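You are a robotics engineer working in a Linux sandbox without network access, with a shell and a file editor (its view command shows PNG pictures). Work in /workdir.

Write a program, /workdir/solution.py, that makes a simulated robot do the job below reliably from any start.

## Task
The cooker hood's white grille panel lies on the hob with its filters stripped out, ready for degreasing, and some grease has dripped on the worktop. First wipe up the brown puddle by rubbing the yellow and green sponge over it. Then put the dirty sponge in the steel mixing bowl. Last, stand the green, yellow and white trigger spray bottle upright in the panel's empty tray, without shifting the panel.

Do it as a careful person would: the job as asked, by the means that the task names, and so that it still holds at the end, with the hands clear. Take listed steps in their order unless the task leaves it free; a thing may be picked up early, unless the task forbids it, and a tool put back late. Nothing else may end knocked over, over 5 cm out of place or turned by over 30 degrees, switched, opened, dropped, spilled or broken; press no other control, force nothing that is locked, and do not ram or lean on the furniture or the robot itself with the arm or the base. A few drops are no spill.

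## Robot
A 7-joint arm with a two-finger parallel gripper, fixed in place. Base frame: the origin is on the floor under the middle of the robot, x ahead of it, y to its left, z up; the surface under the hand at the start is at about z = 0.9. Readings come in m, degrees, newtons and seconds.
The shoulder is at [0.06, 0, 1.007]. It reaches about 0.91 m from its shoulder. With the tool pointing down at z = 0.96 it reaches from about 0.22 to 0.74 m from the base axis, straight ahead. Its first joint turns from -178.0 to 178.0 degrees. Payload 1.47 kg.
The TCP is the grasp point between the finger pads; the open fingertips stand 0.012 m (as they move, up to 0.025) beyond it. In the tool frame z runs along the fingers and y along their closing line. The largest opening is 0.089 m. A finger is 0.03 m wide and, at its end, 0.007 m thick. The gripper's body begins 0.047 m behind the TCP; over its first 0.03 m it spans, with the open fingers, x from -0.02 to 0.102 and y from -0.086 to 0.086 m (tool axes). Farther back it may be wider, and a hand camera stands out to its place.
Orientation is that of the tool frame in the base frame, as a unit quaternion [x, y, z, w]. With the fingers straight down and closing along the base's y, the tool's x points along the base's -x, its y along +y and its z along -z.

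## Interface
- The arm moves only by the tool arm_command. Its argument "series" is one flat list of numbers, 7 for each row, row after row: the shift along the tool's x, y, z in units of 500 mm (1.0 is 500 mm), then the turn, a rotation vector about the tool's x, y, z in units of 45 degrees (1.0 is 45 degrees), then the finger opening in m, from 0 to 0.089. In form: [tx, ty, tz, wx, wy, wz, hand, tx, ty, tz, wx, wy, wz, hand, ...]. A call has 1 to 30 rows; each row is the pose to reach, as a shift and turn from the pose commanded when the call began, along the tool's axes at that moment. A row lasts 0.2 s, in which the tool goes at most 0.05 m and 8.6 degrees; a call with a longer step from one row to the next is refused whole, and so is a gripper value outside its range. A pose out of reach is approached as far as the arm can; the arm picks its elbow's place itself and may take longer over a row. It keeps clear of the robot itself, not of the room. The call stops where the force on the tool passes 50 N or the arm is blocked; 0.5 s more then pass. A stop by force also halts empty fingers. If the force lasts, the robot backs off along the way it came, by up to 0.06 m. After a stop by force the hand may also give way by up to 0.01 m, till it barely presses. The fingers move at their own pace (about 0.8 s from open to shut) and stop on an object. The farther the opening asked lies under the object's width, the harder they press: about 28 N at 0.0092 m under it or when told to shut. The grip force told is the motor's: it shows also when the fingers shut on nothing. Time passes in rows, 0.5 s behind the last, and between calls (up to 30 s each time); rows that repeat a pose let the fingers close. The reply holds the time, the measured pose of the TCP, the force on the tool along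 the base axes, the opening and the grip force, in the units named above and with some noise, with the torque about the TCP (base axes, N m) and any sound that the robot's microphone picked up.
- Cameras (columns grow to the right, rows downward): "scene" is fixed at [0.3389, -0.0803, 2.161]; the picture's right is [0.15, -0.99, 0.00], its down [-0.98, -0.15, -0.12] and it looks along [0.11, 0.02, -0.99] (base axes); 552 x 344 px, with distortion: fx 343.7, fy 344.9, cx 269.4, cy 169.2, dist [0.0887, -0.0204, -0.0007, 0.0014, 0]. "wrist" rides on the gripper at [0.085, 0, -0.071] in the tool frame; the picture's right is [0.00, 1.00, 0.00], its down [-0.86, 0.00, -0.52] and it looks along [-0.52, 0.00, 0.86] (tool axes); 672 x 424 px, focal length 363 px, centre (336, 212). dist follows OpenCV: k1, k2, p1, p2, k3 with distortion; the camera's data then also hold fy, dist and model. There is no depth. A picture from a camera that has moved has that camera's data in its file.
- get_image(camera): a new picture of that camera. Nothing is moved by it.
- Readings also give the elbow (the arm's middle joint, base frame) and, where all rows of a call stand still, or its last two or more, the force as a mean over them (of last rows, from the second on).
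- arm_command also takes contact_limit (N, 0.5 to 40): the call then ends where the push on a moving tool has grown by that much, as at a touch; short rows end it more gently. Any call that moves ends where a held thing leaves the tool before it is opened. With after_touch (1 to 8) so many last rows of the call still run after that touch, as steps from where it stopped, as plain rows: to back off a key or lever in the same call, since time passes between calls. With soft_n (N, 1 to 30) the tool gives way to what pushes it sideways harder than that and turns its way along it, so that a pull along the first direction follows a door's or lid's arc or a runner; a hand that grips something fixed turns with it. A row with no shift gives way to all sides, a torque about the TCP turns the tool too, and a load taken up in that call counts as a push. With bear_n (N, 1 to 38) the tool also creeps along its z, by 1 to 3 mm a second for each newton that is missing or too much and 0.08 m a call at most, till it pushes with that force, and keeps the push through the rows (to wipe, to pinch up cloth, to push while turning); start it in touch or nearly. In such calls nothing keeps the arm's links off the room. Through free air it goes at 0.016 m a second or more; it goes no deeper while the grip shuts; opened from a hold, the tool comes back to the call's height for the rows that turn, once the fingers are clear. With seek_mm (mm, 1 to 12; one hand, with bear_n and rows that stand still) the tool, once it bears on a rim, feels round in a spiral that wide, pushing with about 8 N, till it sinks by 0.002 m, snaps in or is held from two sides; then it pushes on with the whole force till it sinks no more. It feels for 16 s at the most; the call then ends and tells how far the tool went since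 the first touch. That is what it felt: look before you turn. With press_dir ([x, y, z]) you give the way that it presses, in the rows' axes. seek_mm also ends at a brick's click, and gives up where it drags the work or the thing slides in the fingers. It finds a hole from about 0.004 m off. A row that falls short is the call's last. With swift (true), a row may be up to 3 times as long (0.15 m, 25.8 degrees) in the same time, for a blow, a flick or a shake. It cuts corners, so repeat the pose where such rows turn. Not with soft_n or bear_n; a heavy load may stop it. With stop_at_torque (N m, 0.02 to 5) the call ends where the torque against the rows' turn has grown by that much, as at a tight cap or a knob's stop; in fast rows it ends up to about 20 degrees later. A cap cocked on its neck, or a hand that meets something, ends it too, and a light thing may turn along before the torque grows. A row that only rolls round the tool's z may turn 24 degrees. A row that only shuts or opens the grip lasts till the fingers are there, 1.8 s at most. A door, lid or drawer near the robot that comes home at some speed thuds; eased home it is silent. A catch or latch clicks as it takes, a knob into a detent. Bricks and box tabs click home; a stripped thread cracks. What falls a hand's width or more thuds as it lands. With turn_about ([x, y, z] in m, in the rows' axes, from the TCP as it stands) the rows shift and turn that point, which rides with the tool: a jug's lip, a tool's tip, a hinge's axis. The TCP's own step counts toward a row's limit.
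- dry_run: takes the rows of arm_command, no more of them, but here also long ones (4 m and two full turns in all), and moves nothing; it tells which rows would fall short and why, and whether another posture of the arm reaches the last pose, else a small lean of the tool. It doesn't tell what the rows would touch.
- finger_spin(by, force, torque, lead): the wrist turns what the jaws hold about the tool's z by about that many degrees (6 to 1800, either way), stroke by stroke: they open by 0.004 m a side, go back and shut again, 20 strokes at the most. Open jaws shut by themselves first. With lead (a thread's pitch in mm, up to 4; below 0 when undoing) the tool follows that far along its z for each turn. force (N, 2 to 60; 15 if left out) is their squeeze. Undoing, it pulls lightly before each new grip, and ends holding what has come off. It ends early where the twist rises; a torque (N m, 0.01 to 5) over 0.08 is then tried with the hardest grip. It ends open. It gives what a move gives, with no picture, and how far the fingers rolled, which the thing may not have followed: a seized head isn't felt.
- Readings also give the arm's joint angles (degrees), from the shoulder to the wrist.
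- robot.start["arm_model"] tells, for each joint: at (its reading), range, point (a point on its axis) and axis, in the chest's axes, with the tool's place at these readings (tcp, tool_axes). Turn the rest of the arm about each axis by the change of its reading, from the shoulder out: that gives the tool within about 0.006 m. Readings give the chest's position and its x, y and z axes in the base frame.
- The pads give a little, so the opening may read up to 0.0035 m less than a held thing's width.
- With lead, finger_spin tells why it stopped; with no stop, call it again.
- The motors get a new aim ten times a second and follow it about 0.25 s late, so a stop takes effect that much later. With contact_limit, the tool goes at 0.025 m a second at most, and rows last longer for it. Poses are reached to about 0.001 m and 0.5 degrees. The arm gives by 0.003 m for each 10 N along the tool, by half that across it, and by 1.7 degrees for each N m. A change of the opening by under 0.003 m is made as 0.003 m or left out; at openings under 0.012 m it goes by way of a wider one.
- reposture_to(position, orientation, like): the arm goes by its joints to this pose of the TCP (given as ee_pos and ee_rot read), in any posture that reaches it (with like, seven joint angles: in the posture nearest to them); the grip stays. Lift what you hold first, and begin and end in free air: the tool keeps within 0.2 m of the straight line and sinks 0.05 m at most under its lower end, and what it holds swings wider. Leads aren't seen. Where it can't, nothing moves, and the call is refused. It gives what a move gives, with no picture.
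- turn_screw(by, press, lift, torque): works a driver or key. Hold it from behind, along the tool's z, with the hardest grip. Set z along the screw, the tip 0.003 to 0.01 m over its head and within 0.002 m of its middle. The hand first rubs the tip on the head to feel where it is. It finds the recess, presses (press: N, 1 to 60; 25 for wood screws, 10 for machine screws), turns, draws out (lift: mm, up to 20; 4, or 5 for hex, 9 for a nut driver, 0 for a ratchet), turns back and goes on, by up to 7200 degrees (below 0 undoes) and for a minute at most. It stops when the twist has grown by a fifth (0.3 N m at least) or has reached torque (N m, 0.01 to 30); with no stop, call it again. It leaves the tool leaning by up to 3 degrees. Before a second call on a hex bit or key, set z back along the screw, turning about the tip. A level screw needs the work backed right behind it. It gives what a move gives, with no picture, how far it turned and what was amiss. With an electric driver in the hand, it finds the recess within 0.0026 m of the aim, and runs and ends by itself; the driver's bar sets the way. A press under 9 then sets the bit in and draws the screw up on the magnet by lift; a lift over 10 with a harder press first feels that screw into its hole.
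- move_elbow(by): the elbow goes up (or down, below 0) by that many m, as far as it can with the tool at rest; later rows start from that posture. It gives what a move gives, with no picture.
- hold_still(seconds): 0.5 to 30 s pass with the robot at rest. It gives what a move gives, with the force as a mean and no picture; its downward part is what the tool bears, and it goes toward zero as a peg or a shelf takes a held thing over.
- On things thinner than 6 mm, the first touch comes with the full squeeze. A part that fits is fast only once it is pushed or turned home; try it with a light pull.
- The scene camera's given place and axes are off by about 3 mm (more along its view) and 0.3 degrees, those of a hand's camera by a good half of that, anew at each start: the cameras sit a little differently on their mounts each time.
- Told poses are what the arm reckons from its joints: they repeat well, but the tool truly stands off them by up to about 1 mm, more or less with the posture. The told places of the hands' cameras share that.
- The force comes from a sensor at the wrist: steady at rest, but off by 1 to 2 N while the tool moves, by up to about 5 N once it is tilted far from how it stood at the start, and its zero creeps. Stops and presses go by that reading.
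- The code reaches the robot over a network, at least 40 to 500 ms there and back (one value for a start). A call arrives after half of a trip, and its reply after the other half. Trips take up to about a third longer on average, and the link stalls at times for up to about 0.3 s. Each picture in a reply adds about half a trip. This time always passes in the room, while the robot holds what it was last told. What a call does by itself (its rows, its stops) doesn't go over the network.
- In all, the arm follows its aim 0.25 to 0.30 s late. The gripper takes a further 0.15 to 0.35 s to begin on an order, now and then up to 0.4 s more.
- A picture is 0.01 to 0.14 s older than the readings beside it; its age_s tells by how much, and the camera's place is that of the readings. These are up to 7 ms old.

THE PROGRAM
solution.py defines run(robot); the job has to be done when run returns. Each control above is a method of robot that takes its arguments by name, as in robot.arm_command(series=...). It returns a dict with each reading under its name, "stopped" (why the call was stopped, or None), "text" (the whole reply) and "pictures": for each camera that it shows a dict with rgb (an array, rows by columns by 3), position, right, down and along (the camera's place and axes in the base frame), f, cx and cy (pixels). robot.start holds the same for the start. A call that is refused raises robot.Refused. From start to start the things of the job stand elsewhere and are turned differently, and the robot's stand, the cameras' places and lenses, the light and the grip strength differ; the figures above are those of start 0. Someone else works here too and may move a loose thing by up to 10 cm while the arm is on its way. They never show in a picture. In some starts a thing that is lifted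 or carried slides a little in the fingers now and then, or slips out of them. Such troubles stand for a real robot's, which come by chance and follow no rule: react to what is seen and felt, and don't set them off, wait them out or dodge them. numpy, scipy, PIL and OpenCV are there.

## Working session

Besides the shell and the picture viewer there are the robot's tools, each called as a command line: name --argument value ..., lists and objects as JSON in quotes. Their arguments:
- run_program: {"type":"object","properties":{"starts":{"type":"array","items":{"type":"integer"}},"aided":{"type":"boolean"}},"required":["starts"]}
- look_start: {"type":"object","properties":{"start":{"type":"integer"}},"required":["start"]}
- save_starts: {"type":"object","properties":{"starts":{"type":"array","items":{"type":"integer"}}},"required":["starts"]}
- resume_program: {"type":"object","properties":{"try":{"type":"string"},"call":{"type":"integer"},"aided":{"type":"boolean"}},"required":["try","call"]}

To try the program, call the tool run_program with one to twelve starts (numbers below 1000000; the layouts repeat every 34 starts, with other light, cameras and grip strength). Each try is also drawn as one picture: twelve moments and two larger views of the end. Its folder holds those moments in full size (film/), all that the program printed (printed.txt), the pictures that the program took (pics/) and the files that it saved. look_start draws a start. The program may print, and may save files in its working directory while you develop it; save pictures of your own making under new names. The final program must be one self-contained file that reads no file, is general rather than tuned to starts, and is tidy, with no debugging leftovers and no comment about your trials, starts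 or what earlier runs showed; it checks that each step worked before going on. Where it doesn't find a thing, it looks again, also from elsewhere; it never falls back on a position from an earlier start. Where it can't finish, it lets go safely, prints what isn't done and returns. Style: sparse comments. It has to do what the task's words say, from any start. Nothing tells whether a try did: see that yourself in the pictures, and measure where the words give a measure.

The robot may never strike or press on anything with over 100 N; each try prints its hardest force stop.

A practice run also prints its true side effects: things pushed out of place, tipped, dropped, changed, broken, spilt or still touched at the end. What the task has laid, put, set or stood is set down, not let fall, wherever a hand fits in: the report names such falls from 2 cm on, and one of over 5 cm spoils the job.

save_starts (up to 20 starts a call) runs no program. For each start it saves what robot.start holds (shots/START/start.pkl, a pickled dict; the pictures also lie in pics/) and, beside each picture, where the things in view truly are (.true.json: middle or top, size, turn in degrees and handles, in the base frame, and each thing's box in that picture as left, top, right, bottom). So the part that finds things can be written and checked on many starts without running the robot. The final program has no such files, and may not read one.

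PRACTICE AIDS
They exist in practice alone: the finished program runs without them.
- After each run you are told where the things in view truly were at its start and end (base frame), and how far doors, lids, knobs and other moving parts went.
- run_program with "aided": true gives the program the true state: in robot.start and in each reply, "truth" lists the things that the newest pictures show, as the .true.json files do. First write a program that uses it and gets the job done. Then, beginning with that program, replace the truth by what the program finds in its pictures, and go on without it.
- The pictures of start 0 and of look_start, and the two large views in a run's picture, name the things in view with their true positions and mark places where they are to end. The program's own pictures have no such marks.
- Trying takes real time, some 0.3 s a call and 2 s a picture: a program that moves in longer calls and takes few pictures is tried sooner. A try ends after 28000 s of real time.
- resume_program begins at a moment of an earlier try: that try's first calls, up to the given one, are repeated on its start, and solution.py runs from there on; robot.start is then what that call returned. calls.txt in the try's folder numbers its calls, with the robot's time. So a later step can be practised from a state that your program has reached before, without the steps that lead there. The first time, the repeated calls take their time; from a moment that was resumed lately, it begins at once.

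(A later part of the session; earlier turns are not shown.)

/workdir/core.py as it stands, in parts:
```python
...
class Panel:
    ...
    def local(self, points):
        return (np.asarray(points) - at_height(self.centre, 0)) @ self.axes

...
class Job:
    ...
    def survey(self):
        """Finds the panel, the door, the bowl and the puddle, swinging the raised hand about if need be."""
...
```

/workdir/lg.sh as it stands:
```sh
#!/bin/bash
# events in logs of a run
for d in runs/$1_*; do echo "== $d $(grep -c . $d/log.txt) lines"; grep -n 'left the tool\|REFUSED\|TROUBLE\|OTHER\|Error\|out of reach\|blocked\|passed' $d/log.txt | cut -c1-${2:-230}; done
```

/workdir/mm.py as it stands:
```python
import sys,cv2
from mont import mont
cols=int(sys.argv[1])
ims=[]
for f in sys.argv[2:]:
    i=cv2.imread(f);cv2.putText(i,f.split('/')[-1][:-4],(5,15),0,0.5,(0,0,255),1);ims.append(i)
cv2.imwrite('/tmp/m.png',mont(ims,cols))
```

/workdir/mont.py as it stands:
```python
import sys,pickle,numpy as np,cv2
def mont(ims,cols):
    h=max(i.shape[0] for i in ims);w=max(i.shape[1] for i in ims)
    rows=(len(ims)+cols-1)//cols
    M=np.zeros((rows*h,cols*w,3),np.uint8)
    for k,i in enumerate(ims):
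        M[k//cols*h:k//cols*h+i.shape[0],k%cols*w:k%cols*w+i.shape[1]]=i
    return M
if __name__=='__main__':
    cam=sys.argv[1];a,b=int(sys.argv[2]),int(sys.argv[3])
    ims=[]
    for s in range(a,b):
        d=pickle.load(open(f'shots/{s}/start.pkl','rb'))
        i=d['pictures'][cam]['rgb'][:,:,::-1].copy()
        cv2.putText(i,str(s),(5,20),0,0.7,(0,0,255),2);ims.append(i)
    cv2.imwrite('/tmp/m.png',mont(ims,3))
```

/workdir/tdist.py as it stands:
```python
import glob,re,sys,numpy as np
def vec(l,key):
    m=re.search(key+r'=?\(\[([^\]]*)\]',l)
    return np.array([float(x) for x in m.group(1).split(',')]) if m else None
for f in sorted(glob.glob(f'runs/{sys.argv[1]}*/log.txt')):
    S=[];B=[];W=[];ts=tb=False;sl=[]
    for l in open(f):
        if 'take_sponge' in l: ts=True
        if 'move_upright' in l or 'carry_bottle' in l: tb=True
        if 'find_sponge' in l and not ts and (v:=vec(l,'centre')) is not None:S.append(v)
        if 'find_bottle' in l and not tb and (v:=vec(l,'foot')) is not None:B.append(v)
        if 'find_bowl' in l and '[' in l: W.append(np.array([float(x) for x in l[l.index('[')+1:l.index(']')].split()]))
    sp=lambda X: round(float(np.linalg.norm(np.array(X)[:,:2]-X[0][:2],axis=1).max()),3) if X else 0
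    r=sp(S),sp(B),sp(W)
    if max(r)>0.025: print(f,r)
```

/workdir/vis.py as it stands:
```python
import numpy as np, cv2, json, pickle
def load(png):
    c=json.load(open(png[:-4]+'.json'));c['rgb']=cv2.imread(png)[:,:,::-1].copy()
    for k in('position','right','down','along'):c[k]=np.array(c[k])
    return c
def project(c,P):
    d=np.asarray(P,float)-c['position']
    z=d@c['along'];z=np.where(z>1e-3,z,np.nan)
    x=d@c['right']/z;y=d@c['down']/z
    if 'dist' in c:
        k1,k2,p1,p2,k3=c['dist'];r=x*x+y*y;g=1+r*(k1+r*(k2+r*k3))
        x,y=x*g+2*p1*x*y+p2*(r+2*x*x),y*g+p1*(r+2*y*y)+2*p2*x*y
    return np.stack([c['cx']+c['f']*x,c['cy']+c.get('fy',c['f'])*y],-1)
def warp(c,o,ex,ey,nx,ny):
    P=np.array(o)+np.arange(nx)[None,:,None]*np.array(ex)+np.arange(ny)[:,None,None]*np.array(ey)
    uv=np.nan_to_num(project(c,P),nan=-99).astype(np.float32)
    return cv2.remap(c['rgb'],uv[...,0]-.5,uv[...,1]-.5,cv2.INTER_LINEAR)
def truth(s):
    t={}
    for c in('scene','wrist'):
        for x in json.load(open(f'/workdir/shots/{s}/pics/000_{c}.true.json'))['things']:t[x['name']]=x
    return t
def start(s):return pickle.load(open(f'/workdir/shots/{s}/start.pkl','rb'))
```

run_program --starts '[57,1001,1002,1003,1004,1005,1006,1007,1008,1009,1010,1011]'

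```text
start 57: the program ran to its end; ended at 110 s after 51 calls; force stops 0; side effects: none; picture: runs/021_start57/film.png
truly, at the start (base frame, m): sponge middle [0.422, 0.445, 0.916]; steel mixing bowl middle [0.383, -0.197, 0.962], turned 170.0 degrees; degreaser spray bottle middle [0.596, -0.532, 1.019], turned 176.0 degrees; grille panel tray top [0.76, 0.05, 0.947], turned -90.0 degrees
truly, at the end (base frame, m): sponge middle [0.37, -0.2, 0.924]; steel mixing bowl middle [0.383, -0.197, 0.962], turned 170.0 degrees; degreaser spray bottle middle [0.757, 0.061, 1.067], turned -105.0 degrees; grille panel tray top [0.76, 0.05, 0.947], turned -90.0 degrees; spray trigger middle [0.764, 0.085, 1.153], turned to -0.0 degrees (shut 0.0, open 20.0); large burner cap middle [0.685, 0.185, 0.924], turned -90.0 degrees; small burner cap middle [0.685, -0.028, 0.924], turned -90.0 degrees; hood grille panel middle [0.782, 0.05, 0.998], turned -90.0 degrees; left pan support middle [0.8, 0.184, 0.925], turned -90.0 degrees; right pan support middle [0.798, -0.033, 0.925], turned -90.0 degrees; medium burner cap middle [0.91, 0.185, 0.924], turned -90.0 degrees; medium burner cap middle [0.91, -0.028, 0.924], turned -90.0 degrees; front right knob middle [0.693, -0.212, 0.92], turned to 0.0 degrees (shut 0.0, open 170.0); back left knob middle [0.771, -0.212, 0.92], turned to 0.0 degrees (shut 0.0, open 170.0); right slide bolt middle [0.989, 0.294, 1.038], slid to 0.0 (shut 0.0, open 0.012)
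truly, parts that move: top drawer unit drawer slides from 0 (shut) to 475 (open) mm: 0 at the start, 0 to 0 on the way, 0 at the end; oven mode dial turns from 0 (shut) to 270 (open) degrees: 0 at the start, 0 to 0 on the way, 0 at the end; second drawer unit drawer slides from 0 (shut) to 475 (open) mm: 0 at the start, 0 to 0 on the way, 0 at the end; oven temperature dial turns from 0 (shut) to 260 (open) degrees: 0 at the start, 0 to 0 on the way, 0 at the end; kitchen door turns from 0 (shut) to 90 (open) degrees: 90 at the start, 90 to 90 on the way, 90 at the end; spray trigger turns from 0 (shut) to 20 (open) degrees: -0 at the start, -0 to -0 on the way, -0 at the end; back left knob turns from 0 (shut) to 170 (open) degrees: 0 at the start, 0 to 0 on the way, 0 at the end; back right knob turns from 0 (shut) to 170 (open) degrees: 0 at the start, 0 to 0 on the way, 0 at the end

start 1001: the program ran to its end; ended at 122 s after 53 calls; force stops 0; side effects: none; picture: runs/021_start1001/film.png
truly, at the start (base frame, m): sponge middle [0.492, 0.346, 0.916]; steel mixing bowl middle [0.405, -0.21, 0.962], turned -86.0 degrees; degreaser spray bottle middle [0.532, -0.575, 1.019], turned 155.0 degrees; grille panel tray top [0.76, 0.0, 0.947], turned -90.0 degrees; front left knob middle [0.615, -0.262, 0.92], turned to 0.0 degrees (shut 0.0, open 170.0); small burner cap middle [0.685, -0.078, 0.924], turned -90.0 degrees
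truly, at the end (base frame, m): sponge middle [0.38, -0.214, 0.93]; steel mixing bowl middle [0.405, -0.21, 0.962], turned -86.0 degrees; degreaser spray bottle middle [0.751, 0.009, 1.067], turned -132.0 degrees; grille panel tray top [0.76, 0.0, 0.947], turned -90.0 degrees; spray trigger middle [0.767, 0.027, 1.153], turned to -0.0 degrees (shut 0.0, open 20.0); large burner cap middle [0.685, 0.135, 0.924], turned -90.0 degrees; small burner cap middle [0.685, -0.078, 0.924], turned -90.0 degrees; hood grille panel middle [0.782, 0.0, 0.998], turned -90.0 degrees; left pan support middle [0.8, 0.134, 0.925], turned -90.0 degrees; right pan support middle [0.798, -0.083, 0.925], turned -90.0 degrees; medium burner cap middle [0.91, 0.135, 0.924], turned -90.0 degrees; medium burner cap middle [0.91, -0.078, 0.924], turned -90.0 degrees; front left knob middle [0.615, -0.262, 0.92], turned to 0.0 degrees (shut 0.0, open 170.0); front right knob middle [0.693, -0.262, 0.92], turned to 0.0 degrees (shut 0.0, open 170.0); back left knob middle [0.771, -0.262, 0.92], turned to 0.0 degrees (shut 0.0, open 170.0); right slide bolt middle [0.989, 0.244, 1.038], slid to 0.0 (shut 0.0, open 0.012)
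truly, parts that move: front left knob turns from 0 (shut) to 170 (open) degrees: 0 at the start, 0 to 0 on the way, 0 at the end; oven mode dial turns from 0 (shut) to 270 (open) degrees: 0 at the start, 0 to 0 on the way, 0 at the end; oven temperature dial turns from 0 (shut) to 260 (open) degrees: 0 at the start, 0 to 0 on the way, 0 at the end; front right knob turns from 0 (shut) to 170 (open) degrees: 0 at the start, 0 to 0 on the way, 0 at the end; back left knob turns from 0 (shut) to 170 (open) degrees: 0 at the start, 0 to 0 on the way, 0 at the end; spray trigger turns from 0 (shut) to 20 (open) degrees: -0 at the start, -0 to -0 on the way, -0 at the end; kitchen door turns from 0 (shut) to 90 (open) degrees: 90 at the start, 90 to 90 on the way, 90 at the end; back right knob turns from 0 (shut) to 170 (open) degrees: 0 at the start, 0 to 0 on the way, 0 at the end

start 1002: the program ran to its end; ended at 109 s after 57 calls; force stops 0; side effects: none; picture: runs/021_start1002/film.png
truly, at the start (base frame, m): sponge middle [0.47, 0.455, 0.916]; steel mixing bowl middle [0.449, -0.053, 0.962], turned -180.0 degrees; degreaser spray bottle middle [0.652, -0.356, 1.019], turned 133.0 degrees; grille panel tray top [0.81, 0.05, 0.947], turned -90.0 degrees; oven mode dial middle [0.297, 0.192, 0.806], turned to 0.0 degrees (shut 0.0, open 270.0)
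truly, at the end (base frame, m): sponge middle [0.437, -0.057, 0.924]; steel mixing bowl middle [0.449, -0.053, 0.962], turned -180.0 degrees; degreaser spray bottle middle [0.821, 0.045, 1.067], turned 162.0 degrees; grille panel tray top [0.81, 0.05, 0.947], turned -90.0 degrees; spray trigger middle [0.844, 0.037, 1.153], turned to -0.0 degrees (shut 0.0, open 20.0); right pan support middle [0.848, -0.033, 0.925], turned -90.0 degrees; hood grille panel middle [0.832, 0.05, 0.998], turned -90.0 degrees; large burner cap middle [0.735, 0.185, 0.924], turned -90.0 degrees; left pan support middle [0.85, 0.184, 0.925], turned -90.0 degrees; medium burner cap middle [0.96, -0.028, 0.924], turned -90.0 degrees; medium burner cap middle [0.96, 0.185, 0.924], turned -90.0 degrees
truly, parts that move: oven mode dial turns from 0 (shut) to 270 (open) degrees: 0 at the start, 0 to 0 on the way, 0 at the end; top drawer unit drawer slides from 0 (shut) to 475 (open) mm: 0 at the start, 0 to 0 on the way, 0 at the end; second drawer unit drawer slides from 0 (shut) to 475 (open) mm: 0 at the start, 0 to 0 on the way, 0 at the end; oven temperature dial turns from 0 (shut) to 260 (open) degrees: 0 at the start, 0 to 0 on the way, 0 at the end; oven door turns from 0 (shut) to 88 (open) degrees: -0 at the start, -0 to -0 on the way, -0 at the end; kitchen door turns from 0 (shut) to 90 (open) degrees: 90 at the start, 90 to 90 on the way, 90 at the end; front left knob turns from 0 (shut) to 170 (open) degrees: 0 at the start, 0 to 0 on the way, 0 at the end; front right knob turns from 0 (shut) to 170 (open) degrees: 0 at the start, 0 to 0 on the way, 0 at the end

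start 1003: the program ran to its end; ended at 103 s after 51 calls; force stops 0; side effects: none; picture: runs/021_start1003/film.png
truly, at the start (base frame, m): sponge middle [0.531, 0.294, 0.916]; steel mixing bowl middle [0.46, -0.23, 0.962], turned -90.0 degrees; degreaser spray bottle middle [0.637, -0.579, 1.019], turned -137.0 degrees; grille panel tray top [0.81, -0.05, 0.947], turned -90.0 degrees
truly, at the end (base frame, m): sponge middle [0.444, -0.242, 0.927]; steel mixing bowl middle [0.46, -0.23, 0.962], turned -90.0 degrees; degreaser spray bottle middle [0.815, -0.053, 1.067], turned -129.0 degrees; grille panel tray top [0.81, -0.05, 0.947], turned -90.0 degrees; spray trigger middle [0.83, -0.034, 1.153], turned to -0.0 degrees (shut 0.0, open 20.0); large burner cap middle [0.735, 0.085, 0.924], turned -90.0 degrees; small burner cap middle [0.735, -0.128, 0.924], turned -90.0 degrees; hood grille panel middle [0.832, -0.05, 0.998], turned -90.0 degrees; left pan support middle [0.85, 0.084, 0.925], turned -90.0 degrees; right pan support middle [0.848, -0.133, 0.925], turned -90.0 degrees; medium burner cap middle [0.96, 0.085, 0.924], turned -90.0 degrees; medium burner cap middle [0.96, -0.128, 0.924], turned -90.0 degrees; back left knob middle [0.821, -0.312, 0.92], turned to 0.0 degrees (shut 0.0, open 170.0); back right knob middle [0.899, -0.312, 0.92], turned to 0.0 degrees (shut 0.0, open 170.0)
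truly, parts that move: top drawer unit drawer slides from 0 (shut) to 475 (open) mm: 0 at the start, 0 to 0 on the way, 0 at the end; oven mode dial turns from 0 (shut) to 270 (open) degrees: 0 at the start, 0 to 0 on the way, 0 at the end; second drawer unit drawer slides from 0 (shut) to 475 (open) mm: 0 at the start, 0 to 0 on the way, 0 at the end; oven temperature dial turns from 0 (shut) to 260 (open) degrees: 0 at the start, 0 to 0 on the way, 0 at the end; spray trigger turns from 0 (shut) to 20 (open) degrees: -0 at the start, -0 to -0 on the way, -0 at the end; kitchen door turns from 0 (shut) to 90 (open) degrees: 90 at the start, 90 to 90 on the way, 90 at the end; back right knob turns from 0 (shut) to 170 (open) degrees: 0 at the start, 0 to 0 on the way, 0 at the end; left slide bolt slides from 0 (shut) to 12 (open) mm: 0 at the start, 0 to 0 on the way, 0 at the end

start 1004: the program ran to its end; ended at 94 s after 58 calls; force stops 0; side effects: none; picture: runs/021_start1004/film.png
truly, at the start (base frame, m): sponge middle [0.319, 0.229, 0.916]; steel mixing bowl middle [0.401, -0.155, 0.962], turned 3.0 degrees; degreaser spray bottle middle [0.615, -0.571, 1.019], turned -158.0 degrees; grille panel tray top [0.76, -0.05, 0.947], turned -90.0 degrees; front left knob middle [0.615, -0.312, 0.92], turned to 0.0 degrees (shut 0.0, open 170.0); oven temperature dial middle [0.247, -0.248, 0.806], turned to 0.0 degrees (shut 0.0, open 260.0)
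truly, at the end (base frame, m): sponge middle [0.385, -0.074, 0.925]; steel mixing bowl middle [0.399, -0.073, 0.962], turned 3.0 degrees; degreaser spray bottle middle [0.766, -0.045, 1.067], turned -134.0 degrees; grille panel tray top [0.76, -0.05, 0.947], turned -90.0 degrees; spray trigger middle [0.783, -0.028, 1.153], turned to -0.0 degrees (shut 0.0, open 20.0); large burner cap middle [0.685, 0.085, 0.924], turned -90.0 degrees; small burner cap middle [0.685, -0.128, 0.924], turned -90.0 degrees; hood grille panel middle [0.782, -0.05, 0.998], turned -90.0 degrees; left pan support middle [0.8, 0.084, 0.925], turned -90.0 degrees; right pan support middle [0.798, -0.133, 0.925], turned -90.0 degrees; medium burner cap middle [0.91, 0.085, 0.924], turned -90.0 degrees; front right knob middle [0.693, -0.312, 0.92], turned to 0.0 degrees (shut 0.0, open 170.0); back left knob middle [0.771, -0.312, 0.92], turned to 0.0 degrees (shut 0.0, open 170.0); right slide bolt middle [0.989, 0.194, 1.038], slid to 0.0 (shut 0.0, open 0.012)
truly, parts that move: front left knob turns from 0 (shut) to 170 (open) degrees: 0 at the start, 0 to 0 on the way, 0 at the end; oven temperature dial turns from 0 (shut) to 260 (open) degrees: 0 at the start, 0 to 0 on the way, 0 at the end; oven mode dial turns from 0 (shut) to 270 (open) degrees: 0 at the start, 0 to 0 on the way, 0 at the end; oven door turns from 0 (shut) to 88 (open) degrees: -0 at the start, -0 to -0 on the way, -0 at the end; kitchen door turns from 0 (shut) to 90 (open) degrees: 90 at the start, 90 to 90 on the way, 90 at the end; spray trigger turns from 0 (shut) to 20 (open) degrees: -0 at the start, -0 to -0 on the way, -0 at the end; front right knob turns from 0 (shut) to 170 (open) degrees: 0 at the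 start, 0 to 0 on the way, 0 at the end; back left knob turns from 0 (shut) to 170 (open) degrees: 0 at the start, 0 to 0 on the way, 0 at the end
Not done: wiping up the puddle; the puddle cannot be reached.

start 1005: the program ran to its end; ended at 96 s after 51 calls; force stops 0; side effects: none; picture: runs/021_start1005/film.png
truly, at the start (base frame, m): sponge middle [0.474, 0.374, 0.916]; steel mixing bowl middle [0.392, -0.255, 0.962], turned -105.0 degrees; degreaser spray bottle middle [0.779, -0.361, 1.019], turned -71.0 degrees; grille panel tray top [0.76, 0.0, 0.947], turned -90.0 degrees; large burner cap middle [0.685, 0.135, 0.924], turned -90.0 degrees
truly, at the end (base frame, m): sponge middle [0.384, -0.254, 0.922]; steel mixing bowl middle [0.392, -0.255, 0.962], turned -105.0 degrees; degreaser spray bottle middle [0.759, 0.017, 1.067], turned -68.0 degrees; grille panel tray top [0.76, 0.0, 0.947], turned -90.0 degrees; spray trigger middle [0.75, 0.04, 1.153], turned to -0.0 degrees (shut 0.0, open 20.0); hood grille panel middle [0.782, 0.0, 0.998], turned -90.0 degrees; right pan support middle [0.798, -0.083, 0.925], turned -90.0 degrees; large burner cap middle [0.685, 0.135, 0.924], turned -90.0 degrees; left pan support middle [0.8, 0.134, 0.925], turned -90.0 degrees; medium burner cap middle [0.91, -0.078, 0.924], turned -90.0 degrees; medium burner cap middle [0.91, 0.135, 0.924], turned -90.0 degrees; left slide bolt middle [0.989, -0.244, 1.038], slid to 0.0 (shut 0.0, open 0.012); right slide bolt middle [0.989, 0.244, 1.038], slid to -0.0 (shut 0.0, open 0.012)
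truly, parts that move: oven temperature dial turns from 0 (shut) to 260 (open) degrees: 0 at the start, 0 to 0 on the way, 0 at the end; oven mode dial turns from 0 (shut) to 270 (open) degrees: 0 at the start, 0 to 0 on the way, 0 at the end; kitchen door turns from 0 (shut) to 90 (open) degrees: 90 at the start, 90 to 90 on the way, 90 at the end; spray trigger turns from 0 (shut) to 20 (open) degrees: -0 at the start, -0 to -0 on the way, -0 at the end; front right knob turns from 0 (shut) to 170 (open) degrees: 0 at the start, 0 to 0 on the way, 0 at the end; back left knob turns from 0 (shut) to 170 (open) degrees: 0 at the start, 0 to 0 on the way, 0 at the end; back right knob turns from 0 (shut) to 170 (open) degrees: 0 at the start, 0 to 0 on the way, 0 at the end; left slide bolt slides from 0 (shut) to 12 (open) mm: 0 at the start, 0 to 0 on the way, 0 at the end

start 1006: the program ran to its end; ended at 105 s after 51 calls; force stops 0; side effects: none; picture: runs/021_start1006/film.png
truly, at the start (base frame, m): sponge middle [0.52, 0.369, 0.916]; steel mixing bowl middle [0.376, -0.214, 0.962], turned 83.0 degrees; degreaser spray bottle middle [0.769, -0.417, 1.019], turned -39.0 degrees; grille panel tray top [0.76, 0.05, 0.947], turned -90.0 degrees; large burner cap middle [0.685, 0.185, 0.924], turned -90.0 degrees
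truly, at the end (base frame, m): sponge middle [0.357, -0.197, 0.93]; steel mixing bowl middle [0.376, -0.214, 0.962], turned 83.0 degrees; degreaser spray bottle middle [0.751, 0.06, 1.067], turned 10.0 degrees; grille panel tray top [0.76, 0.05, 0.947], turned -90.0 degrees; spray trigger middle [0.727, 0.056, 1.153], turned to -0.0 degrees (shut 0.0, open 20.0); large burner cap middle [0.685, 0.185, 0.924], turned -90.0 degrees; small burner cap middle [0.685, -0.028, 0.924], turned -90.0 degrees; hood grille panel middle [0.782, 0.05, 0.998], turned -90.0 degrees; left pan support middle [0.8, 0.185, 0.925], turned -90.0 degrees; right pan support middle [0.799, -0.033, 0.925], turned -90.0 degrees; medium burner cap middle [0.91, 0.185, 0.924], turned -90.0 degrees; medium burner cap middle [0.91, -0.028, 0.924], turned -90.0 degrees; back left knob middle [0.771, -0.212, 0.92], turned to 0.0 degrees (shut 0.0, open 170.0); back right knob middle [0.849, -0.212, 0.92], turned to 0.0 degrees (shut 0.0, open 170.0); right slide bolt middle [0.989, 0.294, 1.038], slid to -0.0 (shut 0.0, open 0.012)
truly, parts that move: oven temperature dial turns from 0 (shut) to 260 (open) degrees: 0 at the start, 0 to 0 on the way, 0 at the end; oven door turns from 0 (shut) to 88 (open) degrees: -0 at the start, -0 to -0 on the way, -0 at the end; oven mode dial turns from 0 (shut) to 270 (open) degrees: 0 at the start, 0 to 0 on the way, 0 at the end; kitchen door turns from 0 (shut) to 90 (open) degrees: 90 at the start, 90 to 90 on the way, 90 at the end; spray trigger turns from 0 (shut) to 20 (open) degrees: -0 at the start, -0 to -0 on the way, -0 at the end; back left knob turns from 0 (shut) to 170 (open) degrees: 0 at the start, 0 to 0 on the way, 0 at the end; back right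 knob turns from 0 (shut) to 170 (open) degrees: 0 at the start, 0 to 0 on the way, 0 at the end; left slide bolt slides from 0 (shut) to 12 (open) mm: 0 at the start, 0 to 0 on the way, 0 at the end

start 1007: the program ran to its end; ended at 102 s after 51 calls; force stops 0; side effects: none; picture: runs/021_start1007/film.png
truly, at the start (base frame, m): sponge middle [0.456, 0.398, 0.916]; steel mixing bowl middle [0.443, -0.169, 0.962], turned 165.0 degrees; degreaser spray bottle middle [0.705, -0.384, 1.019], turned -165.0 degrees; grille panel tray top [0.81, 0.05, 0.947], turned -90.0 degrees
truly, at the end (base frame, m): sponge middle [0.426, -0.173, 0.926]; steel mixing bowl middle [0.443, -0.169, 0.962], turned 165.0 degrees; degreaser spray bottle middle [0.809, 0.057, 1.067], turned -150.0 degrees; grille panel tray top [0.81, 0.05, 0.947], turned -90.0 degrees; small burner cap middle [0.735, -0.028, 0.924], turned -90.0 degrees; hood grille panel middle [0.832, 0.05, 0.998], turned -90.0 degrees; right pan support middle [0.848, -0.033, 0.925], turned -90.0 degrees; large burner cap middle [0.735, 0.185, 0.924], turned -90.0 degrees; left pan support middle [0.85, 0.184, 0.925], turned -90.0 degrees; medium burner cap middle [0.96, -0.028, 0.924], turned -90.0 degrees; medium burner cap middle [0.96, 0.185, 0.924], turned -90.0 degrees; left slide bolt middle [1.039, -0.194, 1.038], slid to 0.0 (shut 0.0, open 0.012)
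truly, parts that move: oven mode dial turns from 0 (shut) to 270 (open) degrees: 0 at the start, 0 to 0 on the way, 0 at the end; top drawer unit drawer slides from 0 (shut) to 475 (open) mm: 0 at the start, 0 to 0 on the way, 0 at the end; second drawer unit drawer slides from 0 (shut) to 475 (open) mm: 0 at the start, 0 to 0 on the way, 0 at the end; oven temperature dial turns from 0 (shut) to 260 (open) degrees: 0 at the start, 0 to 0 on the way, 0 at the end; kitchen door turns from 0 (shut) to 90 (open) degrees: 90 at the start, 90 to 90 on the way, 90 at the end; front left knob turns from 0 (shut) to 170 (open) degrees: 0 at the start, 0 to 0 on the way, 0 at the end; front right knob turns from 0 (shut) to 170 (open) degrees: 0 at the start, 0 to 0 on the way, 0 at the end; back left knob turns from 0 (shut) to 170 (open) degrees: 0 at the start, 0 to 0 on the way, 0 at the end

start 1008: the program ran to its end; ended at 103 s after 52 calls; force stops 0; side effects: none; picture: runs/021_start1008/film.png
truly, at the start (base frame, m): sponge middle [0.442, 0.257, 0.916]; steel mixing bowl middle [0.382, -0.327, 0.962], turned -86.0 degrees; degreaser spray bottle middle [0.596, -0.333, 1.019], turned -19.0 degrees; grille panel tray top [0.76, 0.05, 0.947], turned -90.0 degrees
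truly, at the end (base frame, m): sponge middle [0.374, -0.323, 0.922]; steel mixing bowl middle [0.382, -0.327, 0.962], turned -86.0 degrees; degreaser spray bottle middle [0.758, 0.045, 1.067], turned 47.0 degrees; grille panel tray top [0.76, 0.05, 0.947], turned -90.0 degrees; spray trigger middle [0.741, 0.027, 1.153], turned to -0.0 degrees (shut 0.0, open 20.0); large burner cap middle [0.685, 0.185, 0.924], turned -90.0 degrees; hood grille panel middle [0.782, 0.05, 0.998], turned -90.0 degrees; small burner cap middle [0.685, -0.028, 0.924], turned -90.0 degrees; left pan support middle [0.8, 0.184, 0.925], turned -90.0 degrees; right pan support middle [0.798, -0.033, 0.925], turned -90.0 degrees; medium burner cap middle [0.91, 0.185, 0.924], turned -90.0 degrees; medium burner cap middle [0.91, -0.028, 0.924], turned -90.0 degrees; front right knob middle [0.693, -0.212, 0.92], turned to 0.0 degrees (shut 0.0, open 170.0); back left knob middle [0.771, -0.212, 0.92], turned to 0.0 degrees (shut 0.0, open 170.0); right slide bolt middle [0.989, 0.294, 1.038], slid to 0.0 (shut 0.0, open 0.012); back right knob middle [0.849, -0.212, 0.92], turned to 0.0 degrees (shut 0.0, open 170.0)
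truly, parts that move: oven mode dial turns from 0 (shut) to 270 (open) degrees: 0 at the start, 0 to 0 on the way, 0 at the end; top drawer unit drawer slides from 0 (shut) to 475 (open) mm: 0 at the start, 0 to 0 on the way, 0 at the end; oven temperature dial turns from 0 (shut) to 260 (open) degrees: 0 at the start, 0 to 0 on the way, 0 at the end; kitchen door turns from 0 (shut) to 90 (open) degrees: 90 at the start, 90 to 90 on the way, 90 at the end; spray trigger turns from 0 (shut) to 20 (open) degrees: -0 at the start, -0 to -0 on the way, -0 at the end; back left knob turns from 0 (shut) to 170 (open) degrees: 0 at the start, 0 to 0 on the way, 0 at the end; back right knob turns from 0 (shut) to 170 (open) degrees: 0 at the start, 0 to 0 on the way, 0 at the end; front right knob turns from 0 (shut) to 170 (open) degrees: 0 at the start, 0 to 0 on the way, 0 at the end

start 1009: the program ran to its end; ended at 107 s after 51 calls; force stops 0; side effects: none; picture: runs/021_start1009/film.png
truly, at the start (base frame, m): sponge middle [0.422, 0.445, 0.916]; steel mixing bowl middle [0.383, -0.197, 0.962], turned 170.0 degrees; degreaser spray bottle middle [0.596, -0.532, 1.019], turned 176.0 degrees; grille panel tray top [0.76, 0.05, 0.947], turned -90.0 degrees; oven mode dial middle [0.247, 0.192, 0.806], turned to 0.0 degrees (shut 0.0, open 270.0)
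truly, at the end (base frame, m): sponge middle [0.371, -0.202, 0.924]; steel mixing bowl middle [0.383, -0.197, 0.962], turned 170.0 degrees; degreaser spray bottle middle [0.757, 0.059, 1.067], turned -104.0 degrees; grille panel tray top [0.76, 0.05, 0.947], turned -90.0 degrees; spray trigger middle [0.763, 0.082, 1.153], turned to -0.0 degrees (shut 0.0, open 20.0); large burner cap middle [0.685, 0.185, 0.924], turned -90.0 degrees; small burner cap middle [0.685, -0.028, 0.924], turned -90.0 degrees; hood grille panel middle [0.782, 0.05, 0.998], turned -90.0 degrees; left pan support middle [0.8, 0.184, 0.925], turned -90.0 degrees; right pan support middle [0.798, -0.033, 0.925], turned -90.0 degrees; medium burner cap middle [0.91, 0.185, 0.924], turned -90.0 degrees; medium burner cap middle [0.91, -0.028, 0.924], turned -90.0 degrees; front right knob middle [0.693, -0.212, 0.92], turned to 0.0 degrees (shut 0.0, open 170.0); back left knob middle [0.771, -0.212, 0.92], turned to 0.0 degrees (shut 0.0, open 170.0)
truly, parts that move: oven mode dial turns from 0 (shut) to 270 (open) degrees: 0 at the start, 0 to 0 on the way, 0 at the end; top drawer unit drawer slides from 0 (shut) to 475 (open) mm: 0 at the start, 0 to 0 on the way, 0 at the end; second drawer unit drawer slides from 0 (shut) to 475 (open) mm: 0 at the start, 0 to 0 on the way, 0 at the end; kitchen door turns from 0 (shut) to 90 (open) degrees: 90 at the start, 90 to 90 on the way, 90 at the end; spray trigger turns from 0 (shut) to 20 (open) degrees: -0 at the start, -0 to -0 on the way, -0 at the end; front right knob turns from 0 (shut) to 170 (open) degrees: 0 at the start, 0 to 0 on the way, 0 at the end; back left knob turns from 0 (shut) to 170 (open) degrees: 0 at the start, 0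 to 0 on the way, 0 at the end; back right knob turns from 0 (shut) to 170 (open) degrees: 0 at the start, 0 to 0 on the way, 0 at the end

start 1010: the program ran to its end; ended at 107 s after 53 calls; force stops 0; side effects: none; picture: runs/021_start1010/film.png
truly, at the start (base frame, m): sponge middle [0.51, 0.377, 0.916]; steel mixing bowl middle [0.377, -0.282, 0.962], turned -173.0 degrees; degreaser spray bottle middle [0.584, -0.473, 1.019], turned 83.0 degrees; grille panel tray top [0.76, 0.0, 0.947], turned -90.0 degrees
truly, at the end (base frame, m): sponge middle [0.367, -0.287, 0.923]; steel mixing bowl middle [0.377, -0.282, 0.962], turned -173.0 degrees; degreaser spray bottle middle [0.764, -0.001, 1.067], turned 156.0 degrees; grille panel tray top [0.76, 0.0, 0.947], turned -90.0 degrees; large burner cap middle [0.685, 0.135, 0.924], turned -90.0 degrees; small burner cap middle [0.685, -0.078, 0.924], turned -90.0 degrees; hood grille panel middle [0.782, 0.0, 0.998], turned -90.0 degrees; left pan support middle [0.8, 0.134, 0.925], turned -90.0 degrees; right pan support middle [0.798, -0.083, 0.925], turned -90.0 degrees; medium burner cap middle [0.91, 0.135, 0.924], turned -90.0 degrees; front right knob middle [0.693, -0.262, 0.92], turned to 0.0 degrees (shut 0.0, open 170.0); back left knob middle [0.771, -0.262, 0.92], turned to 0.0 degrees (shut 0.0, open 170.0); right slide bolt middle [0.989, 0.244, 1.038], slid to 0.0 (shut 0.0, open 0.012); back right knob middle [0.849, -0.262, 0.92], turned to 0.0 degrees (shut 0.0, open 170.0)
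truly, parts that move: top drawer unit drawer slides from 0 (shut) to 475 (open) mm: 0 at the start, 0 to 0 on the way, 0 at the end; oven mode dial turns from 0 (shut) to 270 (open) degrees: 0 at the start, 0 to 0 on the way, 0 at the end; oven temperature dial turns from 0 (shut) to 260 (open) degrees: 0 at the start, 0 to 0 on the way, 0 at the end; kitchen door turns from 0 (shut) to 90 (open) degrees: 90 at the start, 90 to 90 on the way, 90 at the end; back left knob turns from 0 (shut) to 170 (open) degrees: 0 at the start, 0 to 0 on the way, 0 at the end; back right knob turns from 0 (shut) to 170 (open) degrees: 0 at the start, 0 to 0 on the way, 0 at the end; left slide bolt slides from 0 (shut) to 12 (open) mm: 0 at the start, 0 to 0 on the way, -0 at the end; front right knob turns from 0 (shut) to 170 (open) degrees: 0 at the start, 0 to 0 on the way, 0 at the end

start 1011: the program ran to its end; ended at 109 s after 61 calls; force stops 0; side effects: none; picture: runs/021_start1011/film.png
truly, at the start (base frame, m): sponge middle [0.783, 0.079, 0.916]; steel mixing bowl middle [0.309, -0.216, 0.962], turned -43.0 degrees; degreaser spray bottle middle [0.437, -0.669, 1.019], turned 126.0 degrees; grille panel tray top [0.82, -0.254, 0.947], turned -135.0 degrees; oven temperature dial middle [0.317, -0.032, 0.806], turned to 0.0 degrees (shut 0.0, open 260.0)
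truly, at the end (base frame, m): sponge middle [0.297, -0.211, 0.924]; steel mixing bowl middle [0.309, -0.216, 0.962], turned -43.0 degrees; degreaser spray bottle middle [0.789, -0.252, 1.067], turned 170.0 degrees; small burner cap middle [0.712, -0.257, 0.924], turned -135.0 degrees; hood grille panel middle [0.836, -0.27, 0.998], turned -135.0 degrees; right pan support middle [0.789, -0.34, 0.925], turned -135.0 degrees; large burner cap middle [0.863, -0.106, 0.924], turned -135.0 degrees; left pan support middle [0.944, -0.188, 0.925], turned -135.0 degrees; medium burner cap middle [0.871, -0.416, 0.924], turned -135.0 degrees; back right knob middle [0.698, -0.503, 0.92], turned to 0.0 degrees (shut 0.0, open 170.0); medium burner cap middle [1.022, -0.265, 0.924], turned -135.0 degrees; left slide bolt middle [0.81, -0.589, 1.038], slid to 0.0 (shut 0.0, open 0.012)
truly, parts that move: oven temperature dial turns from 0 (shut) to 260 (open) degrees: 0 at the start, 0 to 0 on the way, 0 at the end; oven mode dial turns from 0 (shut) to 270 (open) degrees: 0 at the start, 0 to 0 on the way, 0 at the end; top drawer unit drawer slides from 0 (shut) to 475 (open) mm: 0 at the start, 0 to 0 on the way, 0 at the end; kitchen door turns from 0 (shut) to 90 (open) degrees: 90 at the start, 90 to 90 on the way, 90 at the end; spray trigger turns from 0 (shut) to 20 (open) degrees: -0 at the start, -0 to -0 on the way, -0 at the end; back right knob turns from 0 (shut) to 170 (open) degrees: 0 at the start, 0 to 0 on the way, 0 at the end; left slide bolt slides from 0 (shut) to 12 (open) mm: 0 at the start, 0 to 0 on the way, 0 at the end
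```

```bash
cd /workdir; ./lg.sh 021 | grep -v '^=='; python3 - 021 < tdist.py; sed -n 1,50p runs/021_start1004/log.txt | sed 's/arm_c //; s/ M\[[^]]*\]//' | cut -c1-160
```

```text
39:TROUBLE the puddle cannot be reached run>wipe>rub>rub_plan
46:TROUBLE the puddle cannot be reached run>wipe>rub>rub_plan
runs/021_start1004/log.txt (0.01, 0.003, 0.082)
runs/021_start1011/log.txt (0.15, 0.015, 0.007)
      find_panel -> Panel(centre=([ 0.757, -0.049,  0.947]), yaw=(-0.00039801010400414283))
      find_bowl -> [ 0.397 -0.154  0.9  ]
      find_bowl -> [ 0.399 -0.154  0.9  ]
      find_wall -> -0.6280000000000002
      find_bottle -> Bottle(foot=([ 0.605, -0.574,  0.9  ]), axis=([0., 0., 1.]), fit=(0.7935180542651502))
      find_puddle -> 542 pts
      find_puddle -> None
1 c0.5 img scene picture
      find_bowl -> [ 0.397 -0.154  0.9  ]
2 c0.1 img scene picture
      find_sponge -> Sponge(centre=([0.314, 0.234, 0.915]), yaw=(1.5701711957904751), size=([0.09 , 0.06 , 0.031]), fit=(0.9242201969931835))
3 t7.3 c0.2 go_to n29  p[0.317,0.152,1.038] F[0.1,0.1,-0.1] w0.086 g0.0 q[23,-36,5,137,3,79,-23]  
4 t9.1 c0.0 go_to n6  p[0.314,0.234,1.006] F[0.0,0.0,-0.2] w0.086 g0.1 q[35,-26,7,135,3,71,-50]  
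5 c0.0 img wrist picture
      find_sponge -> Sponge(centre=([0.319, 0.225, 0.915]), yaw=(1.559929785040212), size=([0.09 , 0.06 , 0.031]), fit=(0.9015615240099287))
6 t10.4 c0.2 go_to n2  p[0.32,0.225,1.008] F[0.0,0.0,-0.1] w0.086 g0.0 q[34,-26,6,135,3,71,-51]  
7 t11.6 c0.0 take_sponge n3  p[0.318,0.225,0.961] F[0.1,0.0,-0.1] w0.086 g0.1 q[34,-25,6,142,3,63,-51]  
8 t13.3 c0.0 take_sponge n1 {'contact_limit': 4} p[0.32,0.225,0.932] F[0.0,-0.1,-0.2] w0.086 g0.1 q[34,-22,6,145,3,58,-51]  
9 t15.2 c0.0 grip n1  p[0.321,0.225,0.935] F[-0.5,0.0,4.3] w0.0407 g9.2 q[34,-22,6,144,3,58,-51]  
10 t16.7 c0.0 take_sponge n2  p[0.318,0.225,0.959] F[0.0,-0.1,-0.3] w0.0407 g6.9 q[34,-25,6,142,3,62,-51]  
11 t19.1 c0.1 go_to n9  p[0.35,0.191,1.09] F[-0.1,0.0,-0.5] w0.0407 g7.3 q[20,-26,10,121,4,84,-1]  
12 c0.0 img wrist picture
      find_grease -> 1759 pts
13 c0.0 img scene picture
      find_bowl -> [ 0.396 -0.072  0.9  ]
14 t22.0 c0.7 go_to n7  p[0.482,0.112,0.964] F[0.0,-0.2,-0.4] w0.0407 g7.7 q[20,-6,-5,124,-1,62,-60]  
15 t24.0 c0.0 rub n4 {'contact_limit': 3} p[0.483,0.113,0.938] F[-0.3,-0.3,1.3] w0.041 g8.7 q[20,-4,-4,126,0,58,-60] stopped in row 4: the force on the tool cha
16 t25.8 c0.0 rub n6 {'bear_n': 5} p[0.463,0.116,0.936] F[1.6,-0.6,3.2] w0.041 g7.8 q[20,-8,-4,131,-1,57,-58]  
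17 t27.6 c0.0 rub n6 {'bear_n': 5} p[0.444,0.123,0.935] F[1.8,-0.9,3.7] w0.0418 g9.4 q[20,-11,-3,134,-1,56,-57]  
18 t29.3 c0.0 rub n6 {'bear_n': 5} p[0.424,0.127,0.934] F[2.0,-0.9,4.2] w0.0418 g8.7 q[21,-14,-2,137,0,57,-56]  
19 t31.1 c0.0 rub n6 {'bear_n': 5} p[0.405,0.133,0.934] F[2.3,-1.0,4.5] w0.0418 g8.8 q[22,-17,0,140,0,57,-54]  
20 t32.5 c0.0 rub n4 {'bear_n': 5} p[0.404,0.132,0.933] F[-0.5,-2.4,5.0] w0.0418 g9.0 q[22,-17,0,140,0,57,-54]  
21 t33.5 c0.0 rub n2  p[0.404,0.134,0.971] F[0.0,0.0,-0.6] w0.0407 g7.8 q[22,-19,0,136,0,64,-54]  
22 t35.5 c0.1 go_to n7  p[0.354,0.195,1.089] F[0.1,-0.1,-0.4] w0.0407 g7.1 q[18,-25,12,120,5,84,-2]  
23 c0.0 img wrist picture
      find_grease -> 1078 pts
24 c0.0 img scene picture
      find_bowl -> [ 0.396 -0.072  0.9  ]
TROUBLE the puddle cannot be reached run>wipe>rub>rub_plan
25 t37.8 c0.5 go_to n5  p[0.426,0.1,1.18] F[0.1,0.1,-0.5] w0.0407 g7.0 q[10,-15,4,98,1,98,-1]  
26 t39.5 c0.1 go_to n5  p[0.392,0.202,1.09] F[0.0,-0.1,-0.4] w0.0407 g7.8 q[15,-18,14,114,4,83,12]  
27 c0.0 img wrist picture
      find_grease -> 1069 pts
28 c0.0 img scene picture
      find_bowl -> [ 0.396 -0.072  0.9  ]
TROUBLE the puddle cannot be reached run>wipe>rub>rub_plan
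29 t41.6 c0.4 go_to n5  p[0.427,0.101,1.18] F[0.0,0.1,-0.6] w0.0407 g7.5 q[10,-15,4,97,1,98,-1]  
30 c0.0 img scene picture
      find_bowl -> [ 0.396 -0.072  0.9  ]
31 t43.9 c0.1 go_to n7  p[0.378,-0.074,1.086] F[0.1,0.0,-0.5] w0.0407 g7.9 q[1,-30,-10,125,-5,85,-16]  
```

View /workdir/runs/021_start1004/film.png

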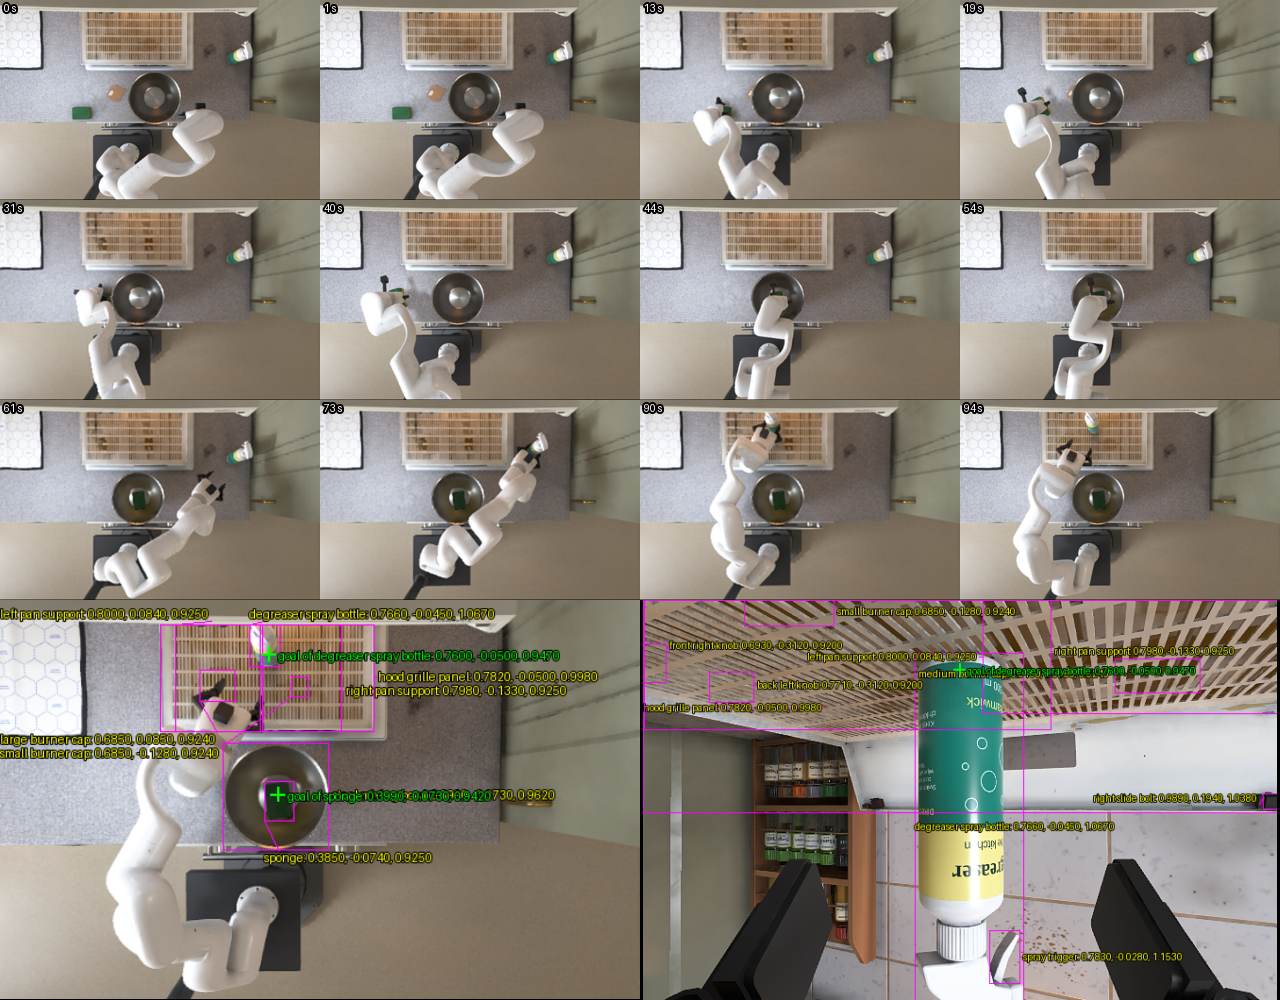

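```bash
cd /workdir && P=runs/021_start1004/pics; ls $P | grep png | head -14 | tr '\n' ' '; python3 mm.py 2 $(ls $P/*wrist.png | sed -n '3,5p') $(ls $P/*scene.png | sed -n '5p')
cat > /tmp/t.py <<'E'
import sys,time,numpy as np,core
from core import *
from vis import start,truth
class Stub:
    Refused=type('Refused',(Exception,),{})
    def __init__(s,n): s.start=start(n)
o=[]
for n in range(34):
    j=Job(Stub(n));j.survey();d=np.linalg.norm((j.puddle-j.room.bowl)[:,:2],axis=1)
    o.append((round(d.min(),3),n,np.round(j.room.panel.local(j.puddle.mean(0))[:2],2).tolist(),np.round(j.room.panel.local(j.room.bowl)[:2],2).tolist()))
for x in sorted(o)[:18]:print(*x)
E
python3 - < /tmp/t.py
```

```text
000_scene.png 000_wrist.png 001_scene.png 002_scene.png 006_wrist.png 015_wrist.png 016_scene.png 028_wrist.png 029_scene.png 032_wrist.png 033_scene.png 035_scene.png 037_scene.png 042_wrist.png 0.162 16 [-0.33, 0.1] [-0.36, -0.1]
0.175 18 [-0.33, 0.1] [-0.36, -0.12]
0.196 31 [-0.33, 0.1] [-0.37, -0.14]
0.2 30 [-0.33, 0.11] [-0.38, -0.13]
0.215 7 [-0.33, 0.11] [-0.37, -0.15]
0.216 1 [-0.34, 0.11] [-0.36, -0.16]
0.216 10 [-0.34, 0.1] [-0.39, -0.16]
0.228 12 [-0.32, 0.1] [-0.36, -0.18]
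0.233 17 [-0.33, 0.1] [-0.35, -0.18]
0.235 2 [-0.34, 0.1] [-0.35, -0.18]
0.235 32 [-0.34, 0.1] [-0.35, -0.18]
0.238 13 [-0.33, 0.11] [-0.35, -0.18]
0.242 28 [-0.34, 0.1] [-0.37, -0.19]
0.263 15 [-0.33, 0.11] [-0.35, -0.2]
0.273 11 [-0.33, 0.09] [-0.36, -0.23]
0.274 21 [-0.34, 0.1] [-0.37, -0.22]
0.286 6 [-0.33, 0.1] [-0.35, -0.23]
0.286 14 [-0.34, 0.1] [-0.38, -0.23]
```

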